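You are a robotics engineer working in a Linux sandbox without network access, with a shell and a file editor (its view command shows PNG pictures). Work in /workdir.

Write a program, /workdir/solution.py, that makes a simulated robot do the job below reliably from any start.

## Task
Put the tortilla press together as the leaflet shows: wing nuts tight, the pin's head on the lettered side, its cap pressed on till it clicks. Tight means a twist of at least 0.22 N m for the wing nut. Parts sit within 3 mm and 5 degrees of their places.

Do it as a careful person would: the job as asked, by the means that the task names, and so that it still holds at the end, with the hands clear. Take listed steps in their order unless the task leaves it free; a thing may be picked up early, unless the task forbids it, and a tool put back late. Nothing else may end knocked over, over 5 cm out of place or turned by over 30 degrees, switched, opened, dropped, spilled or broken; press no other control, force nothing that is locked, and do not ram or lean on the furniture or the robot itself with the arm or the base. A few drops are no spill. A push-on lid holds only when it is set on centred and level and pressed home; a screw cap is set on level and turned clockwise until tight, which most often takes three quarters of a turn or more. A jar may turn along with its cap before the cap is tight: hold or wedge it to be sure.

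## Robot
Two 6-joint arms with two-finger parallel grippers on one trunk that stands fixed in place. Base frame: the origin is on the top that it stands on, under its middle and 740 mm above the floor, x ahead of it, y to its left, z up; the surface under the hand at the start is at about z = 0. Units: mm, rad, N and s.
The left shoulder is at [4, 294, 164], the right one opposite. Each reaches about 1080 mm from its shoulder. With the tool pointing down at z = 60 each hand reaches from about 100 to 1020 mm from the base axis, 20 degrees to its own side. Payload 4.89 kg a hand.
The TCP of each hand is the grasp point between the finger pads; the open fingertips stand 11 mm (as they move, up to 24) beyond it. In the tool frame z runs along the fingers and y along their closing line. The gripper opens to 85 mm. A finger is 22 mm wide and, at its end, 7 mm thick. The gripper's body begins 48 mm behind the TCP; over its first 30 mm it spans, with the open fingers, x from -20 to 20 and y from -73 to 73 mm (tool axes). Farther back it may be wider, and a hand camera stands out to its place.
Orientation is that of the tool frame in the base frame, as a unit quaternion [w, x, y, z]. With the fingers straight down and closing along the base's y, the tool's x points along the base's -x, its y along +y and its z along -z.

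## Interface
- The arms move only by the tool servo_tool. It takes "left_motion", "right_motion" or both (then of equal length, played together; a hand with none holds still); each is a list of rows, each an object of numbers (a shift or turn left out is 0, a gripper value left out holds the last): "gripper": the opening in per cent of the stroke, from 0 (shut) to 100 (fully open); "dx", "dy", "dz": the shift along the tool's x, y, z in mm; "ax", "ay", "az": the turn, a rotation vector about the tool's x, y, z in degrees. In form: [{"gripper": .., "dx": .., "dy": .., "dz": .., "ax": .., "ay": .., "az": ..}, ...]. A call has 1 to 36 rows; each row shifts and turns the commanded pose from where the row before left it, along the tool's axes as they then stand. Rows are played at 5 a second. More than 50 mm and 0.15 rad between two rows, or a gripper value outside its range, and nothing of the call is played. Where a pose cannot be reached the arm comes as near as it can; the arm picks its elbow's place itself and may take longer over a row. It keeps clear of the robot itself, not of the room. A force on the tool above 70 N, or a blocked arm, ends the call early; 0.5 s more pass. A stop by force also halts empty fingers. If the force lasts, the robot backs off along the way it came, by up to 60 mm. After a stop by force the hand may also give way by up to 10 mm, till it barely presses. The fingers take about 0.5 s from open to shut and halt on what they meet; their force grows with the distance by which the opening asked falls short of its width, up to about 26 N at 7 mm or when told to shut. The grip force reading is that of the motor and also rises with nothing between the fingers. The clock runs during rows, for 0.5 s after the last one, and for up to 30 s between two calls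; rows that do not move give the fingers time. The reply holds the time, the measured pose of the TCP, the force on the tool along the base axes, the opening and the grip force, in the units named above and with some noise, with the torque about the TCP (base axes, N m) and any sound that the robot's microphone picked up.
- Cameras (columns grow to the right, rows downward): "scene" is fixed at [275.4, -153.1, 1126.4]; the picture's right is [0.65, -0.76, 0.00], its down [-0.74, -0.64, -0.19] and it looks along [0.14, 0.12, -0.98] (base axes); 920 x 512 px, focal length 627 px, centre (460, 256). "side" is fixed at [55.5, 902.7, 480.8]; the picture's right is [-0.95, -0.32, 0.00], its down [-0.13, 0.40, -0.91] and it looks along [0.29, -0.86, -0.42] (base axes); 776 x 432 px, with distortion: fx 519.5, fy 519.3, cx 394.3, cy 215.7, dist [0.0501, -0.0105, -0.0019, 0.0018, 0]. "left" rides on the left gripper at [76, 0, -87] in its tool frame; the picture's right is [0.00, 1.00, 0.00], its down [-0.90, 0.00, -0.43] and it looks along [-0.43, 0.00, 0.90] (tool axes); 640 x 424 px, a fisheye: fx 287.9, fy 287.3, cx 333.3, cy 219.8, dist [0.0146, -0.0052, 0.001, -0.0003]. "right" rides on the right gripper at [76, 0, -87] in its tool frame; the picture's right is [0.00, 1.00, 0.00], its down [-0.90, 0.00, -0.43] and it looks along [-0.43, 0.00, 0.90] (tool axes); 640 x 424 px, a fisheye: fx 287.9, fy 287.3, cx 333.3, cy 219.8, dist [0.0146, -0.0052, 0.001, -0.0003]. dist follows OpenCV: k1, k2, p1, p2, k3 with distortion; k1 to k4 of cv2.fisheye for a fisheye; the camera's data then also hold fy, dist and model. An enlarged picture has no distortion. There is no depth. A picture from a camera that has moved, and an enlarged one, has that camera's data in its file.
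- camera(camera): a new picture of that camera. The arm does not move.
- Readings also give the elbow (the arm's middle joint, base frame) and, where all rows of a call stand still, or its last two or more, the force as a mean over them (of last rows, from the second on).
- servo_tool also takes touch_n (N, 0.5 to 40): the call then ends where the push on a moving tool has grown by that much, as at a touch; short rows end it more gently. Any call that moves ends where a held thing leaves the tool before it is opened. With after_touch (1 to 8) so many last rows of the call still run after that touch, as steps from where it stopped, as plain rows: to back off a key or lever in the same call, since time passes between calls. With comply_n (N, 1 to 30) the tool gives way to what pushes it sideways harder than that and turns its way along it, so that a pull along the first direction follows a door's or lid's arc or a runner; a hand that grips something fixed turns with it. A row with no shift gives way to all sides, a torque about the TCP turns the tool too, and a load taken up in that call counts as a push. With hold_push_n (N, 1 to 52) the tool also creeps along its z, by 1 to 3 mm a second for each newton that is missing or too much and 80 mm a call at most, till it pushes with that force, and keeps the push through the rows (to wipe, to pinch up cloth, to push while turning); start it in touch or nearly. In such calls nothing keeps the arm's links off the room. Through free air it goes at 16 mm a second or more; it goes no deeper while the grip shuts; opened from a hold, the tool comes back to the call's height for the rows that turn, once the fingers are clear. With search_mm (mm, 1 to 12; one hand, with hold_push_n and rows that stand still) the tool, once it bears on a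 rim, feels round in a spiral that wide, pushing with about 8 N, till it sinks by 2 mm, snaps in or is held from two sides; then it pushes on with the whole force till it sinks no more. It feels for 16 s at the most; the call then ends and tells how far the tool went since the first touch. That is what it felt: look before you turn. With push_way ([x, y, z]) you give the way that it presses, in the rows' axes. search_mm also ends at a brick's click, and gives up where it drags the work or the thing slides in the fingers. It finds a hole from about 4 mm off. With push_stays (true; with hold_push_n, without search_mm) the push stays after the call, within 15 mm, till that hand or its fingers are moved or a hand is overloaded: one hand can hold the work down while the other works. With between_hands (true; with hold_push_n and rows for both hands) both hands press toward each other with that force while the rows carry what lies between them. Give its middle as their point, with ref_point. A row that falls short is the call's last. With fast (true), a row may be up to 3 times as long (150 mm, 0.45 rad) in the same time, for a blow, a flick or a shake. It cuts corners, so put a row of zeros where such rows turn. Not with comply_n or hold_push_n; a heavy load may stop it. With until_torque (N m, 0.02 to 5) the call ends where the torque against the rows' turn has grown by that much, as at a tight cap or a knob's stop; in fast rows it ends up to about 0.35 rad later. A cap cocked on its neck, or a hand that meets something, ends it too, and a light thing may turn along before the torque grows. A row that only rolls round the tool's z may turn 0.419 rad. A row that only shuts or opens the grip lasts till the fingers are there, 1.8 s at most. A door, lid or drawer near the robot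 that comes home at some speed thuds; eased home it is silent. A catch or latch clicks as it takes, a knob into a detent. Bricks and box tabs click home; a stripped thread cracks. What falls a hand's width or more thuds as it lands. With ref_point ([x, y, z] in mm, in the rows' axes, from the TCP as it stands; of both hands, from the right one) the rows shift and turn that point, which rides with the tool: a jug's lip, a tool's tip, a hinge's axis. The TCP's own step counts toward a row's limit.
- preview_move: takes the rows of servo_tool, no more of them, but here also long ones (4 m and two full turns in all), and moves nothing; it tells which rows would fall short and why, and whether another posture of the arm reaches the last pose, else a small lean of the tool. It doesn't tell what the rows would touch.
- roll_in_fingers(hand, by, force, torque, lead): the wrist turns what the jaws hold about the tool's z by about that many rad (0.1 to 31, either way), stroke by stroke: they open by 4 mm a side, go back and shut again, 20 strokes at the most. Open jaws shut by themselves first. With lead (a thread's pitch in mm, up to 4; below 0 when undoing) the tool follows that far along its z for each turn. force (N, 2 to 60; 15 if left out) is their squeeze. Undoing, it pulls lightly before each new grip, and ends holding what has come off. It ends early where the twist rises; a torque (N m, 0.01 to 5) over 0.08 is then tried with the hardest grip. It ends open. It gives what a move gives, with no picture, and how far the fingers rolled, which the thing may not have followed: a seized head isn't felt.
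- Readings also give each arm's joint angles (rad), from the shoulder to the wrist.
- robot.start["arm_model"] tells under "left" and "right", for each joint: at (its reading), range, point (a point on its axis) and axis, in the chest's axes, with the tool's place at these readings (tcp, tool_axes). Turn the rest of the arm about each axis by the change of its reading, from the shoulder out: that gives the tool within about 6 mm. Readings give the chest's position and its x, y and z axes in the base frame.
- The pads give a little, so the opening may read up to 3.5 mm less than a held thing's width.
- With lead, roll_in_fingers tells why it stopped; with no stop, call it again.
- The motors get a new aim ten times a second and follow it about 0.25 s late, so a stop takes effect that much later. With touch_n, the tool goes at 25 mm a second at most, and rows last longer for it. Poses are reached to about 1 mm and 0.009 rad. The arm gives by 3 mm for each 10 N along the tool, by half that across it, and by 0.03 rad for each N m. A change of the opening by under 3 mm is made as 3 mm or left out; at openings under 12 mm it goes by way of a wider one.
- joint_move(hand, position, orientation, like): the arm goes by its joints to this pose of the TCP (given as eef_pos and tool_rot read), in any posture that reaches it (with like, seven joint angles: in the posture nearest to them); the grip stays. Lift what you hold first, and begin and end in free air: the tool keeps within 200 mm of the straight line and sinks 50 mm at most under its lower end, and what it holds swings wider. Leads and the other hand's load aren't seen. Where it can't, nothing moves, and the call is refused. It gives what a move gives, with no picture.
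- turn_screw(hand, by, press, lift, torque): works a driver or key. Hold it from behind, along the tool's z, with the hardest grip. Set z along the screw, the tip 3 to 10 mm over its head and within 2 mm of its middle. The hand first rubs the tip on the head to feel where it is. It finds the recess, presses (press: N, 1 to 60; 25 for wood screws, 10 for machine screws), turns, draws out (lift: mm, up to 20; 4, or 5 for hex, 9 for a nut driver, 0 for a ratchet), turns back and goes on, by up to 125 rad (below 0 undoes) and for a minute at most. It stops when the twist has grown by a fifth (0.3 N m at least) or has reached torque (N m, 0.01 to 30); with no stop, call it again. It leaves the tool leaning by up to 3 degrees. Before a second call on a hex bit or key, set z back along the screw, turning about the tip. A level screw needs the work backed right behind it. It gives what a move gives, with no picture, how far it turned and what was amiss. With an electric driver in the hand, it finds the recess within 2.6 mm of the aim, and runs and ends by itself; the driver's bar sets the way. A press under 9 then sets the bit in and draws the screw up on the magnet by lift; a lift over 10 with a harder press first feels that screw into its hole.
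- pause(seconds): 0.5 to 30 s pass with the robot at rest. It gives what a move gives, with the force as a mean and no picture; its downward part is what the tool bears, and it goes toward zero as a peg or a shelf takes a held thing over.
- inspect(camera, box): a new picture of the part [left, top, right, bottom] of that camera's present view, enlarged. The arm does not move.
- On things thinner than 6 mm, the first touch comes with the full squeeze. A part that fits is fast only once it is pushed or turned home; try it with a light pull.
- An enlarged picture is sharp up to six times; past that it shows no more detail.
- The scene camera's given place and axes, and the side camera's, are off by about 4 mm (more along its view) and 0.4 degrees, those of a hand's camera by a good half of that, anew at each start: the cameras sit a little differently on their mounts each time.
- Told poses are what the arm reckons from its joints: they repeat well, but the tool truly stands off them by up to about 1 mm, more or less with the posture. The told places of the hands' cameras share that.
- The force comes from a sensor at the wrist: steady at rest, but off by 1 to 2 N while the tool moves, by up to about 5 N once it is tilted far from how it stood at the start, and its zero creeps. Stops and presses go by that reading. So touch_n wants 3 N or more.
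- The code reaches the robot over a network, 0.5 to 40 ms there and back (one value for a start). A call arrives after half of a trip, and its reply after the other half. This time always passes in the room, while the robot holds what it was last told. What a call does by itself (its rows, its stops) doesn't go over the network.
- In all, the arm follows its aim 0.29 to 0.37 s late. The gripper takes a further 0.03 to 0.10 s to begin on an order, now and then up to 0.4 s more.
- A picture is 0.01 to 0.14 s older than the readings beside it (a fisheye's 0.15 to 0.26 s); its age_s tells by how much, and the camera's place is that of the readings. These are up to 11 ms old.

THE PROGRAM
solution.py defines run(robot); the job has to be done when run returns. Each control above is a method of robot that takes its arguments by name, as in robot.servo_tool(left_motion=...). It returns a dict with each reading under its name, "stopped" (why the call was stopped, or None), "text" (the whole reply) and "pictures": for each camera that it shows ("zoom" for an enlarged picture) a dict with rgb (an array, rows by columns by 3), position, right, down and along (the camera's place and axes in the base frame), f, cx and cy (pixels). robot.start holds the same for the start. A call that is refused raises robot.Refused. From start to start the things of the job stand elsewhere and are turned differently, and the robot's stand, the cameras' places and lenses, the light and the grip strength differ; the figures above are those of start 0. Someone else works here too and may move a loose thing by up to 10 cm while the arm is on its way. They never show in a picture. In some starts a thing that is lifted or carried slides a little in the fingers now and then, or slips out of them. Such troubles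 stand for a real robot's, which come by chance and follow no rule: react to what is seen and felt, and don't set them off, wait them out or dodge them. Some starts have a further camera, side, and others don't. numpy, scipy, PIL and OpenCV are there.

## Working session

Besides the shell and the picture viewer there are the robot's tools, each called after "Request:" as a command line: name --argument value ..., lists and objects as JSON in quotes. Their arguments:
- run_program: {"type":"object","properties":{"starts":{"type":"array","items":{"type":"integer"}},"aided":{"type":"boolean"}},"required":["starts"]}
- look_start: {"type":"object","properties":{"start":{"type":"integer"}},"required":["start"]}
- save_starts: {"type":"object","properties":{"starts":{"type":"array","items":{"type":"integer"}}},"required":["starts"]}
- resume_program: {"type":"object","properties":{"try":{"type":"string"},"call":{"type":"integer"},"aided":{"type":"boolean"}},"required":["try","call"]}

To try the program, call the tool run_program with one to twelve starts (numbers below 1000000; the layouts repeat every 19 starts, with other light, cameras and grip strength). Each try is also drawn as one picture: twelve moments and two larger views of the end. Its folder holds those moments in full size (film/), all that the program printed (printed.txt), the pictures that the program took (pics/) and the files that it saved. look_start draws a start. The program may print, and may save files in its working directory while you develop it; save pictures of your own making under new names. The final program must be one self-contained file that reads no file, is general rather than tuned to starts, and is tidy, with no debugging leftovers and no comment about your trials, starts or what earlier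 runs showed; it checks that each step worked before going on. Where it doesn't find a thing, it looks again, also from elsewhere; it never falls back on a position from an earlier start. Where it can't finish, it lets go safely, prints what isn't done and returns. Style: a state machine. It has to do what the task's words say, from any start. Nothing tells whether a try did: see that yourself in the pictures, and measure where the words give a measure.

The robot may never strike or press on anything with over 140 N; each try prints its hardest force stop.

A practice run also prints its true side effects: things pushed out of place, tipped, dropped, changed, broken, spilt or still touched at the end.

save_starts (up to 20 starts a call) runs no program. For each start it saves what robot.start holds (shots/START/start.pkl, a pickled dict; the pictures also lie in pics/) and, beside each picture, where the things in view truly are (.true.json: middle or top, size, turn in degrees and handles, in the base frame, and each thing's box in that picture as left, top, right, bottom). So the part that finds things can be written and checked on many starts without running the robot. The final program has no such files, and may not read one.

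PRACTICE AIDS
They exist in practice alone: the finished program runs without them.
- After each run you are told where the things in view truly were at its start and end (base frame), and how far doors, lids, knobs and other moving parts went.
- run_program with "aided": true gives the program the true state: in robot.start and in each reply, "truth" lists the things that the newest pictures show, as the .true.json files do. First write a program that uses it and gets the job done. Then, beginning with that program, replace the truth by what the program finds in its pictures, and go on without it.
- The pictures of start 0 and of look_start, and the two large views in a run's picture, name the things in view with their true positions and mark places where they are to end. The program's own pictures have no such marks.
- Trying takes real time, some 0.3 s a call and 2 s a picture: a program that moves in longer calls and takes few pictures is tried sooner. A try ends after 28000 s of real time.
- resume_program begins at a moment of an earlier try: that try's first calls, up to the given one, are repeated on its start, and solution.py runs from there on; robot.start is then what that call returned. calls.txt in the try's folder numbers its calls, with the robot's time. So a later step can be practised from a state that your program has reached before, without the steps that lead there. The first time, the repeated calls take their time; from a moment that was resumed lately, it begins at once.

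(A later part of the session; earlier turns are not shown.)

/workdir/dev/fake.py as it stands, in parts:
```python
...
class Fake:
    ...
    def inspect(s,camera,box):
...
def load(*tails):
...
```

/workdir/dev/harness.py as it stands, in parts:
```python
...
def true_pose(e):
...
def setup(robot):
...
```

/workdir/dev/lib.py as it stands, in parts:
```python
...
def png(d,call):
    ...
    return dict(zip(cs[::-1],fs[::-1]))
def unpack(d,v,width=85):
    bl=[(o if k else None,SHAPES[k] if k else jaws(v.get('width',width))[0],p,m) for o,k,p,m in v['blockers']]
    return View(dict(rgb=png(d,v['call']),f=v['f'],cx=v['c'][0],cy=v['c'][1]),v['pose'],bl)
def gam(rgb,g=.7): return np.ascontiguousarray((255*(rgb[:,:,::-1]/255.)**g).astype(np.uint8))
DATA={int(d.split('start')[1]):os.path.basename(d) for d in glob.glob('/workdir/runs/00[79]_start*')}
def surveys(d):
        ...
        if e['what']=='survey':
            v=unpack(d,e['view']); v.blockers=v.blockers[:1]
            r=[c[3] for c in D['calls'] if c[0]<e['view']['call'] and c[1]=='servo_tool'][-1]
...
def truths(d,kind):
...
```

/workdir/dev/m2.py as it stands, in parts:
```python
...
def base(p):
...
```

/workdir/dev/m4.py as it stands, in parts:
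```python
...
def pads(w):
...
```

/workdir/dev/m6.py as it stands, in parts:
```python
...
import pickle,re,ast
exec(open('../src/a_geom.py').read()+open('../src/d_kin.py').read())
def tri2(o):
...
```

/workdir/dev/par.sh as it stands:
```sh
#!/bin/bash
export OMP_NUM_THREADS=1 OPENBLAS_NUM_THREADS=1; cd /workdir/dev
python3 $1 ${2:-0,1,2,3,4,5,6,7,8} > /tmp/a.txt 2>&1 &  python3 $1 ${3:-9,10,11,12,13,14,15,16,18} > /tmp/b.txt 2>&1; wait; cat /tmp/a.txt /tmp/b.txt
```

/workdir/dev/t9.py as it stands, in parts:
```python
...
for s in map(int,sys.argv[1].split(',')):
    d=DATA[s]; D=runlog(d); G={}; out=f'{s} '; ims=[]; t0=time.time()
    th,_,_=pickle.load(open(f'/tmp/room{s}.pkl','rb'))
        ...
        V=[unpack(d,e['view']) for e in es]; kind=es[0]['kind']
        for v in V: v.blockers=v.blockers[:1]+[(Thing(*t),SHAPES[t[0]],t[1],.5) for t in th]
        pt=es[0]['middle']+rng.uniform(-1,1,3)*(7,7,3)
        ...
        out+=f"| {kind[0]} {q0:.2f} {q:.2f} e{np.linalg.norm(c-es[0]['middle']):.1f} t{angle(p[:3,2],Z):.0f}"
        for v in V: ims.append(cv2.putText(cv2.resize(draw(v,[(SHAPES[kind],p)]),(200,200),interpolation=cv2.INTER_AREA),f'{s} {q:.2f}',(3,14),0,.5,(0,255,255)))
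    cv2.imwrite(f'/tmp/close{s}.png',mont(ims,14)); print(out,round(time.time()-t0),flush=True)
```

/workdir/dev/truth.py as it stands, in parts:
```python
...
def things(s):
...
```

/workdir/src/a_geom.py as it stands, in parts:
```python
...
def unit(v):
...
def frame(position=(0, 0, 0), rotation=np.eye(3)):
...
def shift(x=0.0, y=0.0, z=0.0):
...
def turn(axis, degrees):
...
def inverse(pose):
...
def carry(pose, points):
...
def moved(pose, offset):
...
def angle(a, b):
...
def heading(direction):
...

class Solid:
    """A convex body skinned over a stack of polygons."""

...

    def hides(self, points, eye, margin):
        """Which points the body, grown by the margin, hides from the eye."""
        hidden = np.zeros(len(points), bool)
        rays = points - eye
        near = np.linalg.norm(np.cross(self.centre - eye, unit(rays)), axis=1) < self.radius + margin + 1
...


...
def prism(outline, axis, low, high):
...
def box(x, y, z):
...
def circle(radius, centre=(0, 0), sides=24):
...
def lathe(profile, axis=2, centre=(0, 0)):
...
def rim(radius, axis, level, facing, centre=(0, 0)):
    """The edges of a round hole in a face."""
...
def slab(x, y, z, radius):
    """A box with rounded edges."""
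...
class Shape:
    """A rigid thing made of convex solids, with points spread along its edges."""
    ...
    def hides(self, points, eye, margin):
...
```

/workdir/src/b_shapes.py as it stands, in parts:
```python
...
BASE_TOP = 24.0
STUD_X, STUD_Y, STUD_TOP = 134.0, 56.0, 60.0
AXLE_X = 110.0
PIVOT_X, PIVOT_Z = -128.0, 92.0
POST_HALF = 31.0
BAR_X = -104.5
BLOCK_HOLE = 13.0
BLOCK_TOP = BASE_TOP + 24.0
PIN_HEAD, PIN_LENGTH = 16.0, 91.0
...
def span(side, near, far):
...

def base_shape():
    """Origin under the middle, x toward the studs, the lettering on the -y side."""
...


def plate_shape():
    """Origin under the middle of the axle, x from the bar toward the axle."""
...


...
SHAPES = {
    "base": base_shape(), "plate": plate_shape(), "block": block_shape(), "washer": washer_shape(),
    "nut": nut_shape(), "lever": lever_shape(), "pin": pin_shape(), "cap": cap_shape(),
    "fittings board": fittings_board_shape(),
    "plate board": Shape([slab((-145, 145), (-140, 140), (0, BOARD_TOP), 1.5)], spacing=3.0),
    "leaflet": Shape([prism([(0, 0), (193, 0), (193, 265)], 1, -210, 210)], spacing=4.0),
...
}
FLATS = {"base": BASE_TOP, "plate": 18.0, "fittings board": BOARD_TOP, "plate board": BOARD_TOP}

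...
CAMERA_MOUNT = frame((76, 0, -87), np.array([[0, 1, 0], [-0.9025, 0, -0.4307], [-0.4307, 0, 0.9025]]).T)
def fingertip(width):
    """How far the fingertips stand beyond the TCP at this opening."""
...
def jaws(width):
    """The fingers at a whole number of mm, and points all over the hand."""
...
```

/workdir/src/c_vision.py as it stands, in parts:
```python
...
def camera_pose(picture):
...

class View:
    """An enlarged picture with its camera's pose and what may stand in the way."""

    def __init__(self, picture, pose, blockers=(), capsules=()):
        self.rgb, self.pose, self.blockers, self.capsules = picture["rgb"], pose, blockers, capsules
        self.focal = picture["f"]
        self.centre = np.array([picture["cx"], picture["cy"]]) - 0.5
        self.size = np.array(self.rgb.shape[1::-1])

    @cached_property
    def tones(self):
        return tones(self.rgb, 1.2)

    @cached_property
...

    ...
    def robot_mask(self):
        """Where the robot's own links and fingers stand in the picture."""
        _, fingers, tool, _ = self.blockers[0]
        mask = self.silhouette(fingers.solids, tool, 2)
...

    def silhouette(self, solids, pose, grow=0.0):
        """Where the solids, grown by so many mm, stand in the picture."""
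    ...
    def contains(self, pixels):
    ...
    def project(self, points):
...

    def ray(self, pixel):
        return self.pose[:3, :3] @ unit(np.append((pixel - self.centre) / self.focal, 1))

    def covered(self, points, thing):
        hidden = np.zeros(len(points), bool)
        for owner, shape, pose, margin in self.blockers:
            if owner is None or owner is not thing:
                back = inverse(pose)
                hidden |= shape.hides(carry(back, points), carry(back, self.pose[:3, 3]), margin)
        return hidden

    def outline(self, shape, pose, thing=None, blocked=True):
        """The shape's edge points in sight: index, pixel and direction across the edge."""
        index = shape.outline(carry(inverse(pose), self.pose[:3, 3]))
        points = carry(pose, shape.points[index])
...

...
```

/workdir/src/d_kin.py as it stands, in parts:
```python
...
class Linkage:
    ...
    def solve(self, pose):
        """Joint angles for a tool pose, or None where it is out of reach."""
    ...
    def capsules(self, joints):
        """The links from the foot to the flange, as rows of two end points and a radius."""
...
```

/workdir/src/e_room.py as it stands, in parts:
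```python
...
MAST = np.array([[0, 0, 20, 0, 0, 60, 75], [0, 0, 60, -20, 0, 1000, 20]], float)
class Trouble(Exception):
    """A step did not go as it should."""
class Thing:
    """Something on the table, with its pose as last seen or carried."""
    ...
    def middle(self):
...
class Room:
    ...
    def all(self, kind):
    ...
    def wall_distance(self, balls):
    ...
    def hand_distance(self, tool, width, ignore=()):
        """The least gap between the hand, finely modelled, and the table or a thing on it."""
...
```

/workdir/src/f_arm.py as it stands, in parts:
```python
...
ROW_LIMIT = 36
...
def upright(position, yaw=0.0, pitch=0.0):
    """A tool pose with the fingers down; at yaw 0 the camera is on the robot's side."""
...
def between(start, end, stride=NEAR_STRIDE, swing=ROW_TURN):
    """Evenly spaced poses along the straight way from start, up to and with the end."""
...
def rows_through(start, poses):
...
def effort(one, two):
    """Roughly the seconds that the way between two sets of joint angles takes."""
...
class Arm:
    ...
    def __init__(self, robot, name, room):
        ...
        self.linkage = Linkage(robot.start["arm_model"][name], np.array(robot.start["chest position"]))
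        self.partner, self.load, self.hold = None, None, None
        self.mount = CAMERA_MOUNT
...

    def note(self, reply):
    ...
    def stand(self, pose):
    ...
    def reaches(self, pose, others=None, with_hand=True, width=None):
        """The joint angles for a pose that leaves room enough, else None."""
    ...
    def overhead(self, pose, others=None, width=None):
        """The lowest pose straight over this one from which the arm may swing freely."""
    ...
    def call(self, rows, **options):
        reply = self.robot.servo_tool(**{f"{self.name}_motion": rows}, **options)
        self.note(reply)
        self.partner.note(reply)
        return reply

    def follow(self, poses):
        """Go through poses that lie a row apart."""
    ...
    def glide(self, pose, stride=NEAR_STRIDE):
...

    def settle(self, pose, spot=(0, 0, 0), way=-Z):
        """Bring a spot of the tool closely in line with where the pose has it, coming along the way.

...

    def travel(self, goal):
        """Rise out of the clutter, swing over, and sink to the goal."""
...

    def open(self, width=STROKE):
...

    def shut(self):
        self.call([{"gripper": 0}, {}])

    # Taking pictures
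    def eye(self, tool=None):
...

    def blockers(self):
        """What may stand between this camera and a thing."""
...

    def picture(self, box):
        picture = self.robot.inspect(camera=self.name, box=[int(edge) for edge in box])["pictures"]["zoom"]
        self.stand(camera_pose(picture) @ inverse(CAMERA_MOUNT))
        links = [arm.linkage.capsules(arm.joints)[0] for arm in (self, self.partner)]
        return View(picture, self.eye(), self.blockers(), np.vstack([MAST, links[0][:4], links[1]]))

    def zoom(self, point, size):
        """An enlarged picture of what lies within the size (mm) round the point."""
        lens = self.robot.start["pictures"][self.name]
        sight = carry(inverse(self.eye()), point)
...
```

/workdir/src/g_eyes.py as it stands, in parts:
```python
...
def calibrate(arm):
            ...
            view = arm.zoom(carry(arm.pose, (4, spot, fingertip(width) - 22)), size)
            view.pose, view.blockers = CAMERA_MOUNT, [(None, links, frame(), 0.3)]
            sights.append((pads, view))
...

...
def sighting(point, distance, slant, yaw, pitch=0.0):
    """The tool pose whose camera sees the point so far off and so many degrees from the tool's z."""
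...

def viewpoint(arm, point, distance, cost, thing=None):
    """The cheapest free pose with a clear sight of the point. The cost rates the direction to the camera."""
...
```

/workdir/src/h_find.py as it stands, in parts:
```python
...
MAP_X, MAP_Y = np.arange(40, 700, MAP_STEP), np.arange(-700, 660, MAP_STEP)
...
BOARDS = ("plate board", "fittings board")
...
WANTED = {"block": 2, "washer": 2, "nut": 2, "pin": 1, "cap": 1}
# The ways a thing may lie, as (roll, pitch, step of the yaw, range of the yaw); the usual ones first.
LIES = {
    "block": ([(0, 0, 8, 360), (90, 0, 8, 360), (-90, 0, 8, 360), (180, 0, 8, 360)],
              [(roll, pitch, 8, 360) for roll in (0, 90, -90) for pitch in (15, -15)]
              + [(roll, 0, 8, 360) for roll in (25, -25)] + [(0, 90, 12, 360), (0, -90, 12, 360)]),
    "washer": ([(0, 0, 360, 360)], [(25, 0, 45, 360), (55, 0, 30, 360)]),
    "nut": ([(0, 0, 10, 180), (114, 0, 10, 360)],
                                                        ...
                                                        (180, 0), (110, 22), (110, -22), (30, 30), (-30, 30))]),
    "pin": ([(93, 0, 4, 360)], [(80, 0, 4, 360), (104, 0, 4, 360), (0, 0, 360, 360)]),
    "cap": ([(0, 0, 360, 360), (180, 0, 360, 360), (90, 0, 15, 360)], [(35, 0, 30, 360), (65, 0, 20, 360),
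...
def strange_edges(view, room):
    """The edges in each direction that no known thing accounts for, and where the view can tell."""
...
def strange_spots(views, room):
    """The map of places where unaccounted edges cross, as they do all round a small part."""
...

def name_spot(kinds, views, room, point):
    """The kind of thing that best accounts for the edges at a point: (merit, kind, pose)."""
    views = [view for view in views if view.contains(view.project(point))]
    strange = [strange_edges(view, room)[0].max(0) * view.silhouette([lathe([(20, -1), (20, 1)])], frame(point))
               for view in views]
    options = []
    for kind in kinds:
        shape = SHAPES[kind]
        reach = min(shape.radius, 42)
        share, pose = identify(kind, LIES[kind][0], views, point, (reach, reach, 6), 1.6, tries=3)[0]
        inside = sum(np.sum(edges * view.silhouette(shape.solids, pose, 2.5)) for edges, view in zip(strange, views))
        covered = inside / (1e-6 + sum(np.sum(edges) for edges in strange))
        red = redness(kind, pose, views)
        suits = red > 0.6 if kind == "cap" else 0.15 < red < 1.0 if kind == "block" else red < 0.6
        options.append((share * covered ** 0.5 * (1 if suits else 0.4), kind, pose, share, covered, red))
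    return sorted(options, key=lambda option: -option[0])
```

View /workdir/my/a.png

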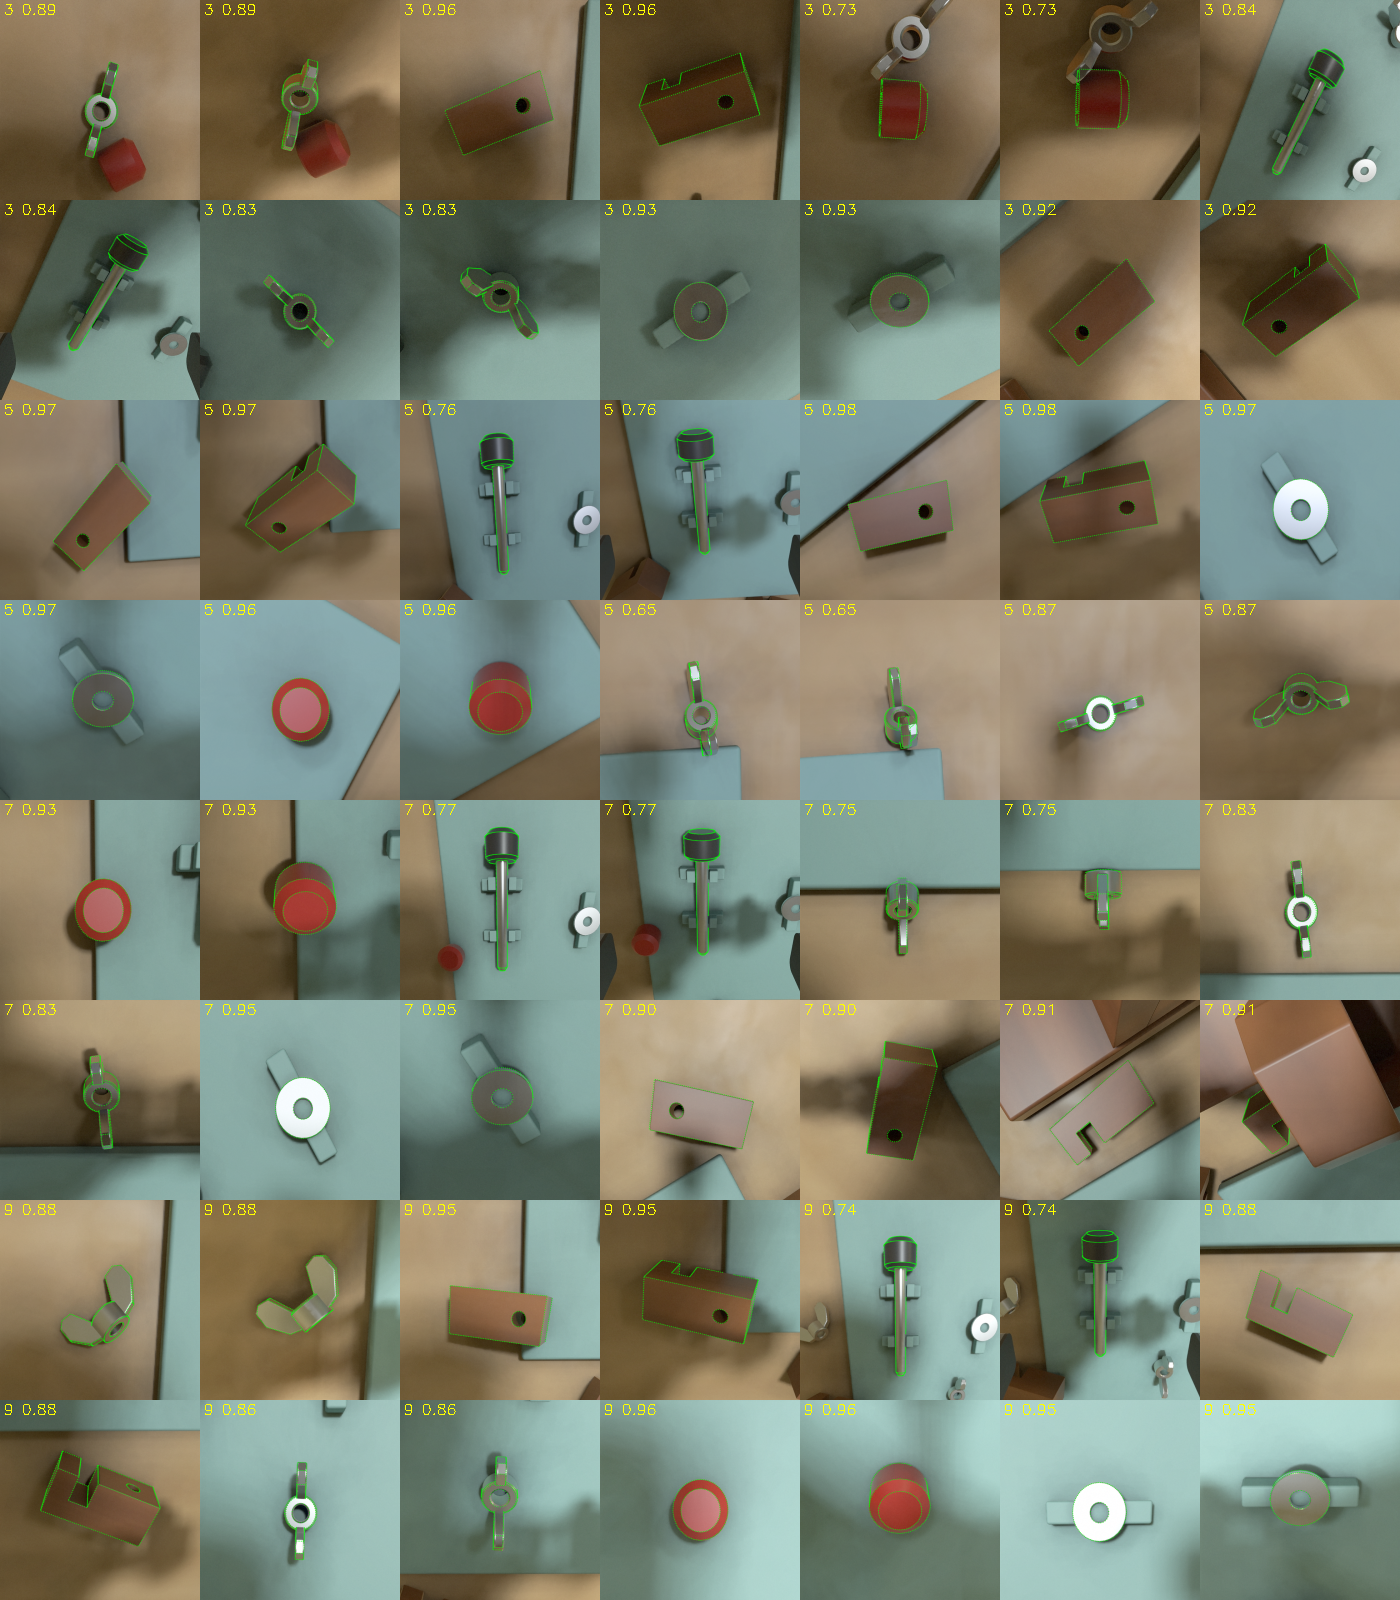

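```bash
cd /workdir; python3 - <<'E'
p='src/c_vision.py'; s=open(p).read()
a=s.index('class View:'); b=s.index('    @cached_property\n    def tones')
s=s[:a]+'''class View:
    """An enlarged picture with its camera's pose and what may stand in the way.

    In the hand are (thing or None, shape, pose) as they were then; the things are the room's, as known now.
    """

    def __init__(self, picture, pose, in_hand, things=(), capsules=()):
        self.rgb, self.pose, self.in_hand, self.things, self.capsules = picture["rgb"], pose, in_hand, things, capsules
        self.focal = picture["f"]
        self.centre = np.array([picture["cx"], picture["cy"]]) - 0.5
        self.size = np.array(self.rgb.shape[1::-1])

'''+s[b:]
s=s.replace("_, fingers, tool, _ = self.blockers[0]","_, fingers, tool = self.in_hand[0]")
a=s.index('    def covered'); b=s.index('    def outline(self, shape')
s=s[:a]+'''    def covered(self, points, thing):
        """Which of the points are hidden by anything but this thing."""
        held = [owner for owner, _, _ in self.in_hand]
        hidden = np.zeros(len(points), bool)
        for owner, shape, pose in self.in_hand + [(it, it.shape, it.pose) for it in self.things if it not in held]:
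            if owner is None or owner is not thing:
                back = inverse(pose)
                hidden |= shape.hides(carry(back, points), carry(back, self.pose[:3, 3]), 0.5)
        return hidden

'''+s[b:]
a=s.index('    def ray(self'); b=s.index('    def covered')
s=s[:a]+s[b:]
open(p,'w').write(s)

p='src/a_geom.py'; s=open(p).read()
s=s.replace('''    def hides(self, points, eye, margin):
        return np.any(''','''    def hides(self, points, eye, margin):
        if not (np.linalg.norm(np.cross(self.centre - eye, unit(points - eye)), axis=1) < self.radius + 2).any():
            return np.zeros(len(points), bool)
        return np.any(''')
s=s.replace('''class Solid:''','''def spins(axis, step):
    return [turn(axis, degrees) for degrees in range(0, 360, step)]


class Solid:''')
open(p,'w').write(s)

p='src/b_shapes.py'; s=open(p).read()
a=s.index('def base_shape'); b=s.index('def plate_shape')
s=s[:a]+'''def stud_solid(side):
    return lathe([(3, BASE_TOP), (3, STUD_TOP - 1.2), (2, STUD_TOP)], 2, (STUD_X, side * STUD_Y))


def base_shape(whole=True):
    """Origin under the middle, x toward the studs, the lettering on the -y side; or its forked post alone."""
    cheek = [(-148, BASE_TOP), (-110, BASE_TOP), (-110, 104), (-118, 112), (-140, 112), (-148, 104)]
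    post = [box((-148, -110), (-13, 13), (BASE_TOP, 80)), box((-148, -140.5), (-13, 13), (80, 92))]
    post += [prism(cheek, 1, *span(side, 13, POST_HALF)) for side in SIDES]
    holes = [rim(4.7, 1, side * level, side * facing, (PIVOT_X, PIVOT_Z))
             for side in SIDES for level, facing in ((POST_HALF, 1), (13, -1))]
    if not whole:
        return Shape(post, holes)
    return Shape([slab((-150, 150), (-95, 95), (0, BASE_TOP), 2.7), *post, *map(stud_solid, SIDES)], holes, 2.0)


'''+s[b:]
s=s.replace('''FLATS = {''','''POST = base_shape(whole=False)
STUDS = {side: Shape([stud_solid(side)], spacing=0.5) for side in SIDES}
FLATS = {''')
open(p,'w').write(s)

p='src/f_arm.py'; s=open(p).read()
a=s.index('    def blockers(self)'); b=s.index('    def zoom(')
s=s[:a]+'''    def picture(self, box):
        picture = self.robot.inspect(camera=self.name, box=[int(edge) for edge in box])["pictures"]["zoom"]
        self.stand(camera_pose(picture) @ inverse(CAMERA_MOUNT))
        in_hand = [(None, jaws(round(self.width))[0], self.pose)]
        in_hand += [(self.load, self.load.shape, self.load.pose)] if self.load else []
        own, other = (arm.linkage.capsules(arm.joints)[0] for arm in (self, self.partner))
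        return View(picture, self.eye(), in_hand, self.room.things, np.vstack([MAST, own[:4], other]))

'''+s[b:]
s=s.replace('''        self.note(reply)
        self.partner.note(reply)
        return reply
''','''        for arm in (self, self.partner):
            arm.note(reply)
        if self.load and self.width < self.held_width - 3:
            lost, self.load = self.load, None
            self.room.things.remove(lost)
            raise Trouble(f"the {lost.kind} slipped out of the fingers")
        return reply
''')
s=s.replace("self.partner, self.load, self.hold = None, None, None","self.partner, self.load, self.hold, self.held_width = None, None, None, 0.0")
a=s.index('    def settle(self'); b=s.index('    def travel')
s=s[:a]+'''    def feel(self, offset, force, stride=1.5):
        """Shift by the offset, but stop at a touch of this force. Tells whether there was one."""
        rows = rows_through(self.pose, between(self.pose, moved(self.pose, offset), stride))
        return any(self.call(rows[first:first + ROW_LIMIT], touch_n=force)["stopped"]
                   for first in range(0, len(rows), ROW_LIMIT))

    def settle(self, pose, spot, way, tolerance=0.35):
        """Bring a spot of the tool closely in line with where the pose has it, coming along the way.

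        The joints stick on small steps, so each correction backs off first.
        """
        self.glide(pose)
        for _ in range(6):
            miss = carry(pose, spot) - carry(self.pose, spot)
            across = miss - (miss @ way) * way
            if np.linalg.norm(across) < tolerance:
                return
            aim = moved(self.pose, 0.75 * miss)
            aside = moved(aim, -3 * unit(across) - 5 * way)
            self.follow([aside, aside, moved(aim, -4 * way), aim])

'''+s[b:]
s=s.replace('''    def shut(self):
        self.call([{"gripper": 0}, {}])
''','''    def shut(self):
        self.call([{"gripper": 0}, {}, {}])
''')
open(p,'w').write(s)

p='src/g_eyes.py'; s=open(p).read()
s=s.replace("view.pose, view.blockers = CAMERA_MOUNT, [(None, links, frame(), 0.3)]","view.pose, view.in_hand, view.things = CAMERA_MOUNT, [(None, links, frame())], ()")
a=s.index('def viewpoint')
s=s[:a]+'''def viewpoints(arm, point, distance, way, apart, near, thing):
    """Free poses with a clear sight of the point, best first.

    The camera should stand so many degrees apart from the way, and the joints near to those given.
    """
    options, spots = [], point + np.column_stack([circle(5, sides=4), np.full(4, 2)])
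    for far, slant, yaw, pitch in product((1, 1.35), (0, 27), range(-180, 180, 30), (0, 22, -22)):
        pose = sighting(point, far * distance, slant, yaw, pitch)
        joints = arm.linkage.solve(pose)
        if joints is not None:
            astray = abs(angle(arm.eye(pose)[:3, 3] - point, way) - apart)
            options.append((astray / 3 + effort(near, joints) + 6 * far, pose))
    return (pose for _, pose in sorted(options, key=lambda option: option[0])
            if arm.reaches(pose) is not None and not arm.room.hides(spots, arm.eye(pose)[:3, 3], thing))


def look(arm, point, size, way=Z, apart=0.0, near=None, thing=None):
    """A close picture of what lies within the size (mm) round the point."""
    near = arm.joints if near is None else near
    pose = next(viewpoints(arm, point, max(160, 1.1 * size), way, apart, near, thing), None)
    if pose is None:
        raise Trouble(f"the {arm.name} hand has no sight of a thing")
    arm.travel(pose)
    return arm.zoom(point, size)


def look_twice(arm, point, size, near=None, thing=None):
    """Close pictures from above and aslant."""
    first = look(arm, point, size, near=near, thing=thing)
    return [first, look(arm, point, size, first.pose[:3, 3] - point, 30, near, thing)]
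'''
open(p,'w').write(s)

p='src/h_find.py'; s=open(p).read()
s=s.replace('''    "pin": ([(93, 0, 4, 360)], [(80, 0, 4, 360), (104, 0, 4, 360), (0, 0, 360, 360)]),''','''    "pin": ([(90, 0, 3, 360), (96, 0, 3, 360)], [(80, 0, 3, 360), (104, 0, 3, 360), (0, 0, 360, 360)]),''')
a=s.index('def name_spot')
s=s[:a]+'''def name_spot(kinds, views, room, point):
    """The kind of thing that best accounts for the edges at a point: (merit, kind, pose)."""
    views = [view for view in views if view.contains(view.project(point))]
    strange = [strange_edges(view, room)[0].max(0) * view.silhouette([lathe([(20, -1), (20, 1)])], frame(point))
               for view in views]
    options = []
    for kind in kinds:
        shape = SHAPES[kind]
        share, pose = identify(kind, LIES[kind][0], views, point, (shape.radius, shape.radius, 8), 1.6, tries=3)[0]
        inside = sum(np.sum(edges * view.silhouette(shape.solids, pose, 2.5)) for edges, view in zip(strange, views))
        covered = inside / (1e-6 + sum(np.sum(edges) for edges in strange))
        red = redness(kind, pose, views)
        suits = red > 0.6 if kind == "cap" else 0.15 < red < 1.0 if kind == "block" else red < 0.6
        options.append((share * covered ** 0.5 * (1 if suits else 0.4), kind, pose))
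    return max(options, key=lambda option: option[0])


def missing_small(room):
    return [kind for kind, count in WANTED.items() if len(room.all(kind)) < count]


def find_small(views, room, ruled_out):
    """Add the small things that the room lacks: those on their holders, then those that lie about.

    Ruled out are pairs of a kind and a point where a close look did not bear it out.
    """
    def kinds_at(point):
        return [kind for kind in missing_small(room)
                if all(kind != other or np.linalg.norm((point - spot)[:2]) > 20 for other, spot in ruled_out)]

    board = room.first("fittings board")
    for kind, holder in HOLDERS if board else ():
        point = carry(board.pose, holder)
        if kind in kinds_at(point) and all(np.linalg.norm(thing.middle - point) > 12 for thing in room.all(kind)):
            share, pose = identify(kind, LIES[kind][0], views, point, (8, 8, 3), 1.6, tries=3)[0]
            if share > 0.75 * SURE[kind]:
                room.things.append(Thing(kind, pose))
    tried = []
    while missing_small(room) and len(tried) < 14:
        spots = strange_spots(views, room)
        for cell in tried:
            cv2.circle(spots, cell, 8, 0, -1)
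        tried.append(cv2.minMaxLoc(spots)[3])
        point = np.array([MAP_X[tried[-1][1]], MAP_Y[tried[-1][0]], 0])
        point[2] = room.height(point) + 9
        if kinds_at(point):
            merit, kind, pose = name_spot(kinds_at(point), views, room, point)
            if merit > 0.3:
                room.things.append(Thing(kind, pose))
'''
s=s.replace('''# The ways a thing may lie''','''HOLDERS = [("washer", (-60, 20, 19)), ("washer", (0, 20, 19)), ("pin", (65, 11, 21))]
# The share of its edges that a close picture of a thing shows at the least.
SURE = {"block": 0.7, "washer": 0.75, "nut": 0.58, "pin": 0.58, "cap": 0.65, "plate": 0.5, "lever": 0.5}
# The ways a thing may lie''')
open(p,'w').write(s)
E
cat > src/i_grip.py <<'E'


# ---------------------------------------------------------------- choosing a grip

ANY_TILT = range(-180, 180, 15)
STEEPEST = 66.0
# The turns that leave a part as it is.
TWINS = {"plate": [frame()], "block": [frame()], "nut": spins(Z, 180), "lever": spins(X, 180),
         "washer": spins(Z, 15) + [turn(X, 180) @ spin for spin in spins(Z, 15)],
         "pin": spins(Z, 15), "cap": spins(Z, 15)}


class Grip:
    """A way to hold a part: the tool's pose in the part's frame, and the point between the pads."""

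    def __init__(self, tool, point, width, cost):
        self.tool, self.point, self.width, self.cost = tool, np.array(point, float), width, cost


def pinches(point, camera, approach, width, pads, tilts=(0,), best_tilt=0, cost=0.0, flip_cost=0.0):
    """Grips about a point, tilted about the closing line. Pads are (aside, how far the tips reach beyond it)."""
    square = frame(point, np.column_stack([camera, np.cross(approach, camera), approach]))
    return [Grip(square @ turn(Z, flip) @ turn(Y, tilt) @ shift(aside, 0, reach - fingertip(width)), point, width,
                 cost + flip_cost * bool(flip) + abs(tilt - best_tilt) / 25 + 0.7 * rank)
            for flip in (0, 180) for tilt in tilts for rank, (aside, reach) in enumerate(pads)]


GRIPS = {
    "plate": pinches((BAR_X, 0, 40), Y, -Z, 24, [(0, 15)]),
    "block": (pinches((BLOCK_HOLE, 0, 0), X, -Z, 24, [(0, 6), (0, 1)], ANY_TILT, flip_cost=0.5)
              + pinches((0, 0, 0), Y, -Z, 52, [(0, 5), (0, 1), (4, 2), (-4, 2)], ANY_TILT, cost=2)),
    "washer": pinches((0, 0, 0), X, -Z, 20, [(0, 2.6), (0, 0.6)], flip_cost=0.1),
    "nut": (pinches((0, 0, 14.3), Y, -Z, 36, [(0, 7), (0, 4), (4, 3), (-4, 3)], ANY_TILT)
            + pinches((0, 0, 5), X, -Z, 14, [(0, 2.5), (4, 2), (-4, 2)], ANY_TILT, cost=2)),
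    "lever": (pinches((65, 0, 0), -X, -Z, 22, [(0, 7), (0, 2)], flip_cost=5)
              + pinches((120, 0, 0), -X, -Z, 22, [(0, 7), (0, 2)], cost=5)),
    "pin": pinches((0, 0, 8), Z, X, 22, [(-4, 4), (-6, 3), (-6, 0.5), (0, 5)], range(-45, 46, 15), 45, flip_cost=3),
    "cap": pinches((0, 0, 8), X, -Z, 20, [(3, 4), (0, 4), (-3, 4), (6, 4), (-6, 4), (5, 2), (-5, 2), (0, 1.5)],
                   range(0, 181, 15), 60, flip_cost=0.1) + pinches((0, 0, 8), X, -Z, 20, [(-3, 4), (-6, 4), (-5, 2)],
                                                                   range(-165, 0, 15), -60, cost=1),
}


def levelled(kind, pose):
    """A round part's pose, spun so that its y lies level."""
    across = carry(inverse(frame(rotation=pose[:3, :3])), np.cross(Z, pose[:3, 2]))
    return pose @ turn(Z, heading(across) - 90) if len(TWINS[kind]) > 2 else pose


def approach_way(tool):
    """The steepest way down that keeps a thing between the open fingers."""
    return unit(tool[2, 1] * tool[:3, 1] - Z)


def awkwardness(arm, tool):
    """How little a tool pose is liked, for its lean and the posture that it takes; None where it cannot be."""
    if -tool[2, 2] < np.cos(np.radians(STEEPEST)) or (joints := arm.linkage.solve(tool)) is None:
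        return None
    reach = np.linalg.norm(tool[:2, 3] - arm.linkage.foot[:2])
    return ((angle(tool[:3, 2], -Z) / 40) ** 2 + 3 * abs(tool[2, 1]) + abs(reach - 450) / 250
            + (joints[5] / 2.6) ** 4 + (np.cos(joints[4]) / 0.75) ** 4)


def leeway(arm, tools, opening, ignore=(), others=None):
    """The hand's least gap to anything at these poses; below zero where the arm cannot pass through them."""
    postures = [arm.reaches(tool, others, with_hand=False, width=opening) for tool in tools]
    if any(joints is None for joints in postures) or np.abs(np.diff(postures, axis=0)).max(initial=0) > 1.2:
        return -1.0
    return min(arm.room.hand_distance(tool, opening, ignore) for tool in tools)


def tightness(room_left):
    return 4 / (min(room_left, 6) + 0.3) if room_left > 0.25 else np.inf


class Stance:
    """Where a hand takes or sets a part, and how wide it opens there."""

    def __init__(self, cost, part, tool, opening):
        self.cost, self.part, self.tool, self.opening = cost, part, tool, opening


def best_stance(arm, grip, poses, rate, limit):
    """The best stance with this grip on a part at any of the poses, if one costs less than the limit.

    Rate gives the further cost and the opening for a tool pose.
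    """
    rated = [(awkwardness(arm, pose @ grip.tool), pose) for pose in poses]
    best = None
    for cost, pose in sorted((entry for entry in rated if entry[0] is not None), key=lambda entry: entry[0]):
        if cost + tightness(np.inf) >= limit:
            break
        extra, opening = rate(arm, grip, pose @ grip.tool)
        if cost + extra < limit:
            limit = cost + extra
            best = Stance(limit, pose, pose @ grip.tool, opening)
    return best


def rate_taking(arm, grip, tool):
    path = [moved(tool, -back * approach_way(tool)) for back in (0, 10, 22, 45)]
    if arm.overhead(path[-1], width=grip.width + 14) is None:
        return np.inf, 0
    return min((cost + tightness(leeway(arm, path, grip.width + more)), grip.width + more)
               for more, cost in ((14, 0), (7, 1), (4, 3)))


class Plan:
    """How a part gets from where it lies to a pose: which arm, with which grip."""

    def __init__(self, arm, grip, take, put):
        self.arm, self.grip, self.take, self.put = arm, grip, take, put


def plan_move(arms, thing, grips, goals, rate_putting):
    """The best plan that takes the thing and puts it at one of the goals, or None."""
    lies = [levelled(thing.kind, thing.pose) @ twin for twin in TWINS[thing.kind]]
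    options = []
    for arm, grip in product(arms, grips):
        floors = [min((cost for cost in (awkwardness(arm, pose @ grip.tool) for pose in poses) if cost is not None),
                      default=np.inf) + tightness(np.inf) for poses in (lies, goals)]
        options.append((grip.cost + sum(floors), floors[1], arm, grip))
    best, limit = None, 60.0
    for floor, putting_floor, arm, grip in sorted(options, key=lambda option: option[0]):
        if floor >= limit:
            break
        take = best_stance(arm, grip, lies, rate_taking, limit - grip.cost - putting_floor)
        put = take and best_stance(arm, grip, goals, rate_putting, limit - grip.cost - take.cost)
        if put:
            best, limit = Plan(arm, grip, take, put), grip.cost + take.cost + put.cost - 0.2
    return best


# ---------------------------------------------------------------- setting a part down to take it anew

# How a part rests, as (roll, height of its middle); the handiest way first.
RESTS = {"plate": [(0, 28)], "lever": [(0, 12)], "washer": [(0, 1)], "pin": [(95.5, 7.5)],
         "block": [(0, 12), (90, 12), (-90, 12)], "nut": [(0, 10), (114, 6.3)], "cap": [(0, 8.3), (90, 10)]}


def free_spots(room, thing):
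    """A few level places for the thing, those with most room about them first."""
    spots = []
    for x, y in product(range(200, 561, 30), range(-450, 451, 30)):
        ring = np.column_stack([circle(thing.shape.radius + 6, (x, y), 8), np.zeros(8)])
        heights = [room.height(point, [thing]) for point in ring]
        ball = np.array([[x, y, heights[0] + 30, 0]])
        if np.ptp(heights) < 1 and heights[0] < BASE_TOP - 5:
            others = [np.linalg.norm(carry(other.pose, other.shape.skin[other.shape.skin[:, 2] > FLATS.get(
                other.kind, -99) + 1 if other.kind in BOARDS else ...].reshape(-1, 3))[:, :2] - (x, y), axis=1).min(initial=999)
                for other in room.things if other is not thing]
            around = min(*others, room.wall_distance(ball)) - thing.shape.radius
            if around > 15:
                spots.append((min(around, 70) - np.linalg.norm(thing.middle[:2] - (x, y)) / 12 - abs(x - 330) / 8,
                              np.array([x, y, heights[0]])))
    chosen = []
    for _, spot in sorted(spots, key=lambda entry: -entry[0]):
        if len(chosen) < 4 and all(np.linalg.norm(spot - other) > 70 for other in chosen):
            chosen.append(spot)
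    return chosen


def resting_poses(thing, spots, rest):
    roll, height = rest
    return [frame(spot + height * Z) @ spin @ turn(X, roll) @ shift(*-thing.shape.centre) @ twin
            for spot in spots for spin in spins(Z, 30) for twin in TWINS[thing.kind][:2 if roll else 1]]


def rate_resting(thing):
    def rate(arm, grip, tool):
        path = [moved(tool, rise * Z) for rise in (0, 20, 45)]
        return tightness(leeway(arm, path, grip.width + 8, [thing])), grip.width + 8
    return rate
E
cat > src/j_places.py <<'E'


# ---------------------------------------------------------------- the places in the press

class Place:
    """Where a part goes, in the base's frame.

    It comes along the way and may meet the press over the last stretch of it, the entry. Its key point (in
    its own frame) has to line up with the landmark, a shape of the base that is seen at the sight points.
    """

    def __init__(self, name, kind, pose, way, entry, key, landmark, sights):
        self.name, self.kind, self.pose, self.way, self.entry = name, kind, pose, way, entry
        self.key, self.landmark, self.sights = np.array(key, float), landmark, np.array(sights, float)
        self.twins = spins(Z, 15) if kind == "nut" else TWINS[kind]
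        self.thing = None


def press_places():
    """The places in the leaflet's order."""
    tips = {side: (STUD_X, side * STUD_Y, STUD_TOP) for side in SIDES}
    names = {1: "far", -1: "lettered"}
    places = [Place("top plate", "plate", shift(AXLE_X, 0, BASE_TOP), -Z, 5, (0, 0, 9),
                    Shape([stud_solid(side) for side in SIDES], spacing=0.5), list(tips.values()))]
    for kind, title, x, z, entry, key in (
            ("block", "bearing block", STUD_X - BLOCK_HOLE, BASE_TOP + 12, STUD_TOP - BASE_TOP, (BLOCK_HOLE, 0, -12)),
            ("washer", "washer", STUD_X, BLOCK_TOP + 1, STUD_TOP - BLOCK_TOP, (0, 0, 0)),
            ("nut", "wing nut", STUD_X, BLOCK_TOP + 2, STUD_TOP - BLOCK_TOP - 2, (0, 0, 0))):
        places += [Place(f"{title} on the {names[side]} side", kind, shift(x, side * STUD_Y, z), -Z, entry, key,
                         STUDS[side], [tips[side]]) for side in SIDES]
    pivot, lying = shift(PIVOT_X, 0, PIVOT_Z), turn(X, -90)
    return places + [
        Place("lever", "lever", pivot, -Z, 32, (0, 0, 0), POST, [(PIVOT_X, 0, 112)]),
        Place("lever pin", "pin", pivot @ lying @ shift(z=-POST_HALF - PIN_HEAD), Y, PIN_LENGTH - PIN_HEAD,
              (0, 0, PIN_LENGTH), POST, [(PIVOT_X, -POST_HALF - 3, PIVOT_Z + 5)]),
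        Place("pin cap", "cap", pivot @ lying @ shift(z=POST_HALF + 1), -Y, 12, (0, 0, 0), POST,
              [(PIVOT_X, POST_HALF + 8, PIVOT_Z + 5)])]


STROKE_TURN = 180.0


def placing_path(kind, tool, way, entry):
    """The tool poses that putting a part in its place passes through, the last one first."""
    if kind == "washer":
        tool = moved(tool, -3 * way)
    path = [moved(tool, -back * way) for back in (0, entry / 2, entry + 12)]
    if kind == "nut":
        return [tool @ turn(Z, degrees) for degrees in np.linspace(STROKE_TURN + 10, 20, 6)] + path
    return [moved(tool, 25 * Z)] + path if abs(way[2]) < 0.5 else path


def rate_placing(place, base, thing):
    way = base.pose[:3, :3] @ place.way

    def rate(arm, grip, tool):
        path = placing_path(place.kind, tool, way, place.entry)
        if arm.overhead(path[-1], width=grip.width) is None:
            return np.inf, 0
        return min((cost + tightness(leeway(arm, path, grip.width + more, [thing])), grip.width + more)
                   for more, cost in ((9, 0), (4, 1)))
    return rate


def placing_grips(kind):
    """A nut has to be held square to be turned."""
    return [grip for grip in GRIPS[kind]
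            if kind != "nut" or (grip.tool[2, 2] < -0.99 and np.linalg.norm(grip.tool[:2, 3]) < 1)]


def backing_tools(head):
    """Poses in which shut fingers bear on the pin's head, whose face has this pose."""
    tools = []
    for spin, flip, tilt in product(spins(Z, 20), (1, -1), (0, 20, 40, 60)):
        lean = np.radians(tilt)
        corner = np.array([6 * flip, 0, fingertip(0) - (5 if tilt else 9)])
        contact = corner + 5 * np.array([flip * np.cos(lean), 0, np.sin(lean)])
        square = frame(rotation=np.column_stack([flip * Z, -flip * Y, X]))
        tools.append(head @ spin @ square @ turn(Y, flip * tilt) @ shift(*-contact))
    return tools
E
cat > dev/t10.py <<'E'
from fake import *
import lib
g=load(); globals().update({k:v for k,v in g.items() if not k.startswith('__')})
cv2.setNumThreads(1)
def scene(s):
    d=DATA[s]; tap,room,arms=setup(Fake(s))
    th,room.front,room.right=pickle.load(open(f'/tmp/room{s}.pkl','rb'))
    room.things=[Thing(*t) for t in th if t[0] not in('base',)]+[Thing(*true_pose(truths(d,'base')[0]))]
    room.things+=[Thing(*t) for t in pickle.load(open(f'/tmp/small{s}.pkl','rb'))]
    for a,y in zip(arms,(420,-380)): a.pose=upright((346,y,450)); a.joints=a.linkage.solve(a.pose)
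    return tap,room,arms
def desc(p):
    return f"{p.arm.name[0]} w{p.grip.width} g{p.grip.cost:.0f} t{p.take.cost:.1f}/{angle(p.take.tool[:3,2],-Z):.0f} p{p.put.cost:.1f}/{angle(p.put.tool[:3,2],-Z):.0f}"
if __name__=='__main__':
  for s in map(int,sys.argv[1].split(',')):
    tap,room,arms=scene(s); base=room.first('base'); used=[]; out=f'{s} '; t0=time.time()
    for pl in press_places():
        th=[t for t in room.all(pl.kind) if t not in used][0]; used.append(th)
        for k in range(3):
            p=plan_move(arms,th,placing_grips(pl.kind),[base.pose@pl.pose@t for t in pl.twins],rate_placing(pl,base,th))
            if p: break
            sp=free_spots(room,th)
            for rest in RESTS[th.kind]:
                q=plan_move(arms,th,GRIPS[th.kind],resting_poses(th,sp,rest),rate_resting(th))
                if q: break
            if not q: break
            out+=f'|STAGE{rest[0]} '+desc(q); th.pose=q.put.part
        out+=f'|{pl.kind[:2]} '+(desc(p) if p and (p.grip.cost+p.take.cost+p.put.cost>7 or len(sys.argv)>2) else p.arm.name[0] if p else 'NONE')
        th.pose=base.pose@pl.pose
    print(out,round(time.time()-t0),flush=True)
E
cd dev; python3 - <<'E'
s=open('lib.py').read()
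a=s.index('def unpack'); b=s.index('def gam')
s=s[:a]+'''def unpack(d,v,width=85):
    if 'in_hand' in v: return View(dict(rgb=png(d,v['call']),f=v['f'],cx=v['c'][0],cy=v['c'][1]),v['pose'],[(None,jaws(v['width'])[0],v['tool'])]+[(None,SHAPES[k],p) for k,p in v['in_hand']],[],v['capsules'])
    return View(dict(rgb=png(d,v['call']),f=v['f'],cx=v['c'][0],cy=v['c'][1]),v['pose'],[(None,jaws(width)[0],v['tool'])],[])
'''+s[b:]
s=s.replace("; v.blockers=v.blockers[:1]","")
open('lib.py','w').write(s)
s=open('t9.py').read()
s=s.replace("for v in V: v.blockers=v.blockers[:1]+[(Thing(*t),SHAPES[t[0]],t[1],.5) for t in th]","for v in V: v.things=[Thing(*t) for t in th]")
s=s.replace("ims=[]; t0","ims=[]; S=[]; t0").replace("        for v in V: ims","        S.append((kind,p))\n        if kind=='washer': S.append((kind,moved(p,np.subtract(*[e['centre'] for e in sorted(truths(d,'washer'),key=lambda e:-np.linalg.norm(e['centre']-c))]))))\n        for v in V: ims")
s=s.replace("    cv2.imwrite","    pickle.dump(S,open(f'/tmp/small{s}.pkl','wb')); cv2.imwrite")
open('t9.py','w').write(s)
E
./par.sh t9.py | cut -c1-60 | tail -3; ./par.sh t10.py
```

```text
15 | n 0.86 0.86 e0.7 t8| n 0.84 0.84 e0.8 t0| p 0.74 0.74 e
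16 | n 0.83 0.83 e1.2 t1| p 0.74 0.75 e1.7 t90| b 0.91 0.91 
18 | c 0.96 0.96 e0.9 t1| p 0.50 0.75 e0.8 t90| b 0.91 0.91 
0 |pl l|bl r|bl r|wa r|wa r|STAGE0 r w36 g1 t1.9/30 p1.5/30|nu r|nu r|le NONE|pi l w22 g2 t2.3/0 p3.0/0|ca r w20 g0 t4.6/59 p4.1/30 11
1 |pl l|bl r|bl r|wa r|wa r|nu r|nu r|le NONE|pi l|ca r 5
2 |pl l|bl r|bl r|wa r|wa r|STAGE0 r w14 g4 t2.6/21 p2.8/30|nu r|nu r|le NONE|pi r w22 g2 t2.9/1 p2.6/0|ca r w20 g2 t2.8/45 p3.3/45 12
3 |pl l|bl r|bl r|wa r|wa r|STAGE0 r w36 g1 t2.3/1 p0.7/0|nu r|STAGE0 r w36 g1 t1.7/15 p1.2/15|nu r|le NONE|pi r w22 g2 t3.5/15 p2.4/0|ca r 8
4 |pl l|bl l|bl l|wa r|wa r|STAGE0 r w36 g1 t1.6/14 p1.2/15|nu r|nu r|le NONE|pi l w22 g2 t2.3/0 p3.0/0|ca r w20 g1 t3.7/45 p4.6/45 12
5 |pl l|bl r|bl r|wa r|wa r|STAGE0 r w14 g4 t1.6/7 p2.9/30|nu r|nu r|le NONE|pi l w22 g2 t2.4/0 p3.0/0|ca r w20 g2 t2.2/46 p3.2/45 13
6 |pl l|bl r|bl r|wa r|wa r|nu r|nu r|le NONE|pi l w22 g2 t4.3/15 p2.3/0|ca r w20 g0 t3.9/59 p3.9/30 8
7 |pl l|bl l|STAGE-90 r w52 g6 t1.0/15 p0.9/15|STAGE-90 r w52 g5 t0.9/15 p0.9/15|STAGE0 r w52 g4 t2.1/45 p2.6/45|bl NONE|wa r|wa l|STAGE0 r w14 g3 t2.1/38 p3.0/15|nu r|STAGE0 r w36 g3 t2.9/31 p1.7/30|nu l|le NONE|pi l|ca r 23
8 |pl l|bl r|bl r|wa r|wa r|STAGE0 r w36 g1 t1.8/15 p0.8/15|nu r|STAGE0 r w36 g1 t1.8/16 p0.9/15|nu r|le r|pi r w22 g3 t9.8/30 p2.2/0|ca r w20 g0 t4.9/60 p3.8/30 21
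9 |pl l|bl r|STAGE90 r w52 g5 t0.9/15 p0.8/15|STAGE0 r w52 g4 t2.8/30 p5.0/60|bl r|wa r|wa r|STAGE114 r w36 g6 t7.1/6 p1.6/6|STAGE114 r w36 g6 t1.2/6 p1.6/6|STAGE114 r w36 g6 t1.2/6 p1.6/6|nu NONE|nu r|le NONE|pi NONE|ca r w20 g1 t3.5/44 p4.3/45 38
10 |pl l|STAGE-90 r w52 g6 t1.5/5 p1.3/0|STAGE-90 r w52 g6 t1.3/0 p1.3/0|STAGE-90 r w52 g6 t1.3/0 p1.3/0|bl NONE|bl r|wa r|wa r|nu r|nu r|le NONE|pi l w22 g2 t2.5/15 p2.8/15|ca l 11
11 |pl l|bl r|bl r|wa r|wa r|STAGE0 r w36 g1 t1.8/15 p1.3/15|nu r|nu l|le NONE|pi l w22 g2 t2.5/15 p2.7/15|ca r w20 g0 t4.2/59 p4.0/30 7
12 |pl l|bl r|bl r|wa r|wa r|nu r|STAGE0 r w36 g1 t1.8/15 p1.0/15|nu r|le NONE|pi l w22 g2 t4.1/15 p2.7/0|ca r w20 g0 t3.9/59 p3.7/30 7
13 |pl l|bl r|bl r|wa r|wa r|nu r|nu r|le NONE|pi l w22 g2 t2.4/0 p3.1/0|ca l w20 g2 t3.7/45 p2.0/45 9
14 |pl l|bl r|bl r|wa r|wa r|nu r|nu r|le NONE|pi l w22 g2 t2.6/15 p2.6/15|ca l 5
15 |pl l|STAGE0 r w52 g3 t3.4/33 p1.3/30|bl r|bl r|wa r|wa r|nu r|STAGE0 r w36 g1 t2.6/30 p1.6/30|nu r|le NONE|pi l w22 g2 t3.9/15 p2.5/0|ca l w20 g2 t3.0/46 p2.5/45 12
16 |pl l|bl r|STAGE-90 r w52 g8 t2.5/30 p1.6/30|STAGE-90 r w52 g6 t1.2/15 p0.8/15|STAGE-90 r w52 g6 t0.7/0 p0.7/0|bl NONE|wa r|wa r|STAGE0 r w14 g3 t2.3/16 p1.9/15|nu r|nu r|le NONE|pi l w22 g2 t2.5/15 p2.7/15|ca l 11
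18 |pl l|bl r|bl l|wa r|wa r|nu l|nu r|le l w22 g5 t1.8/6 p0.8/0|pi l w22 g2 t2.5/15 p2.7/15|ca r w20 g0 t4.4/60 p4.2/30 7
```

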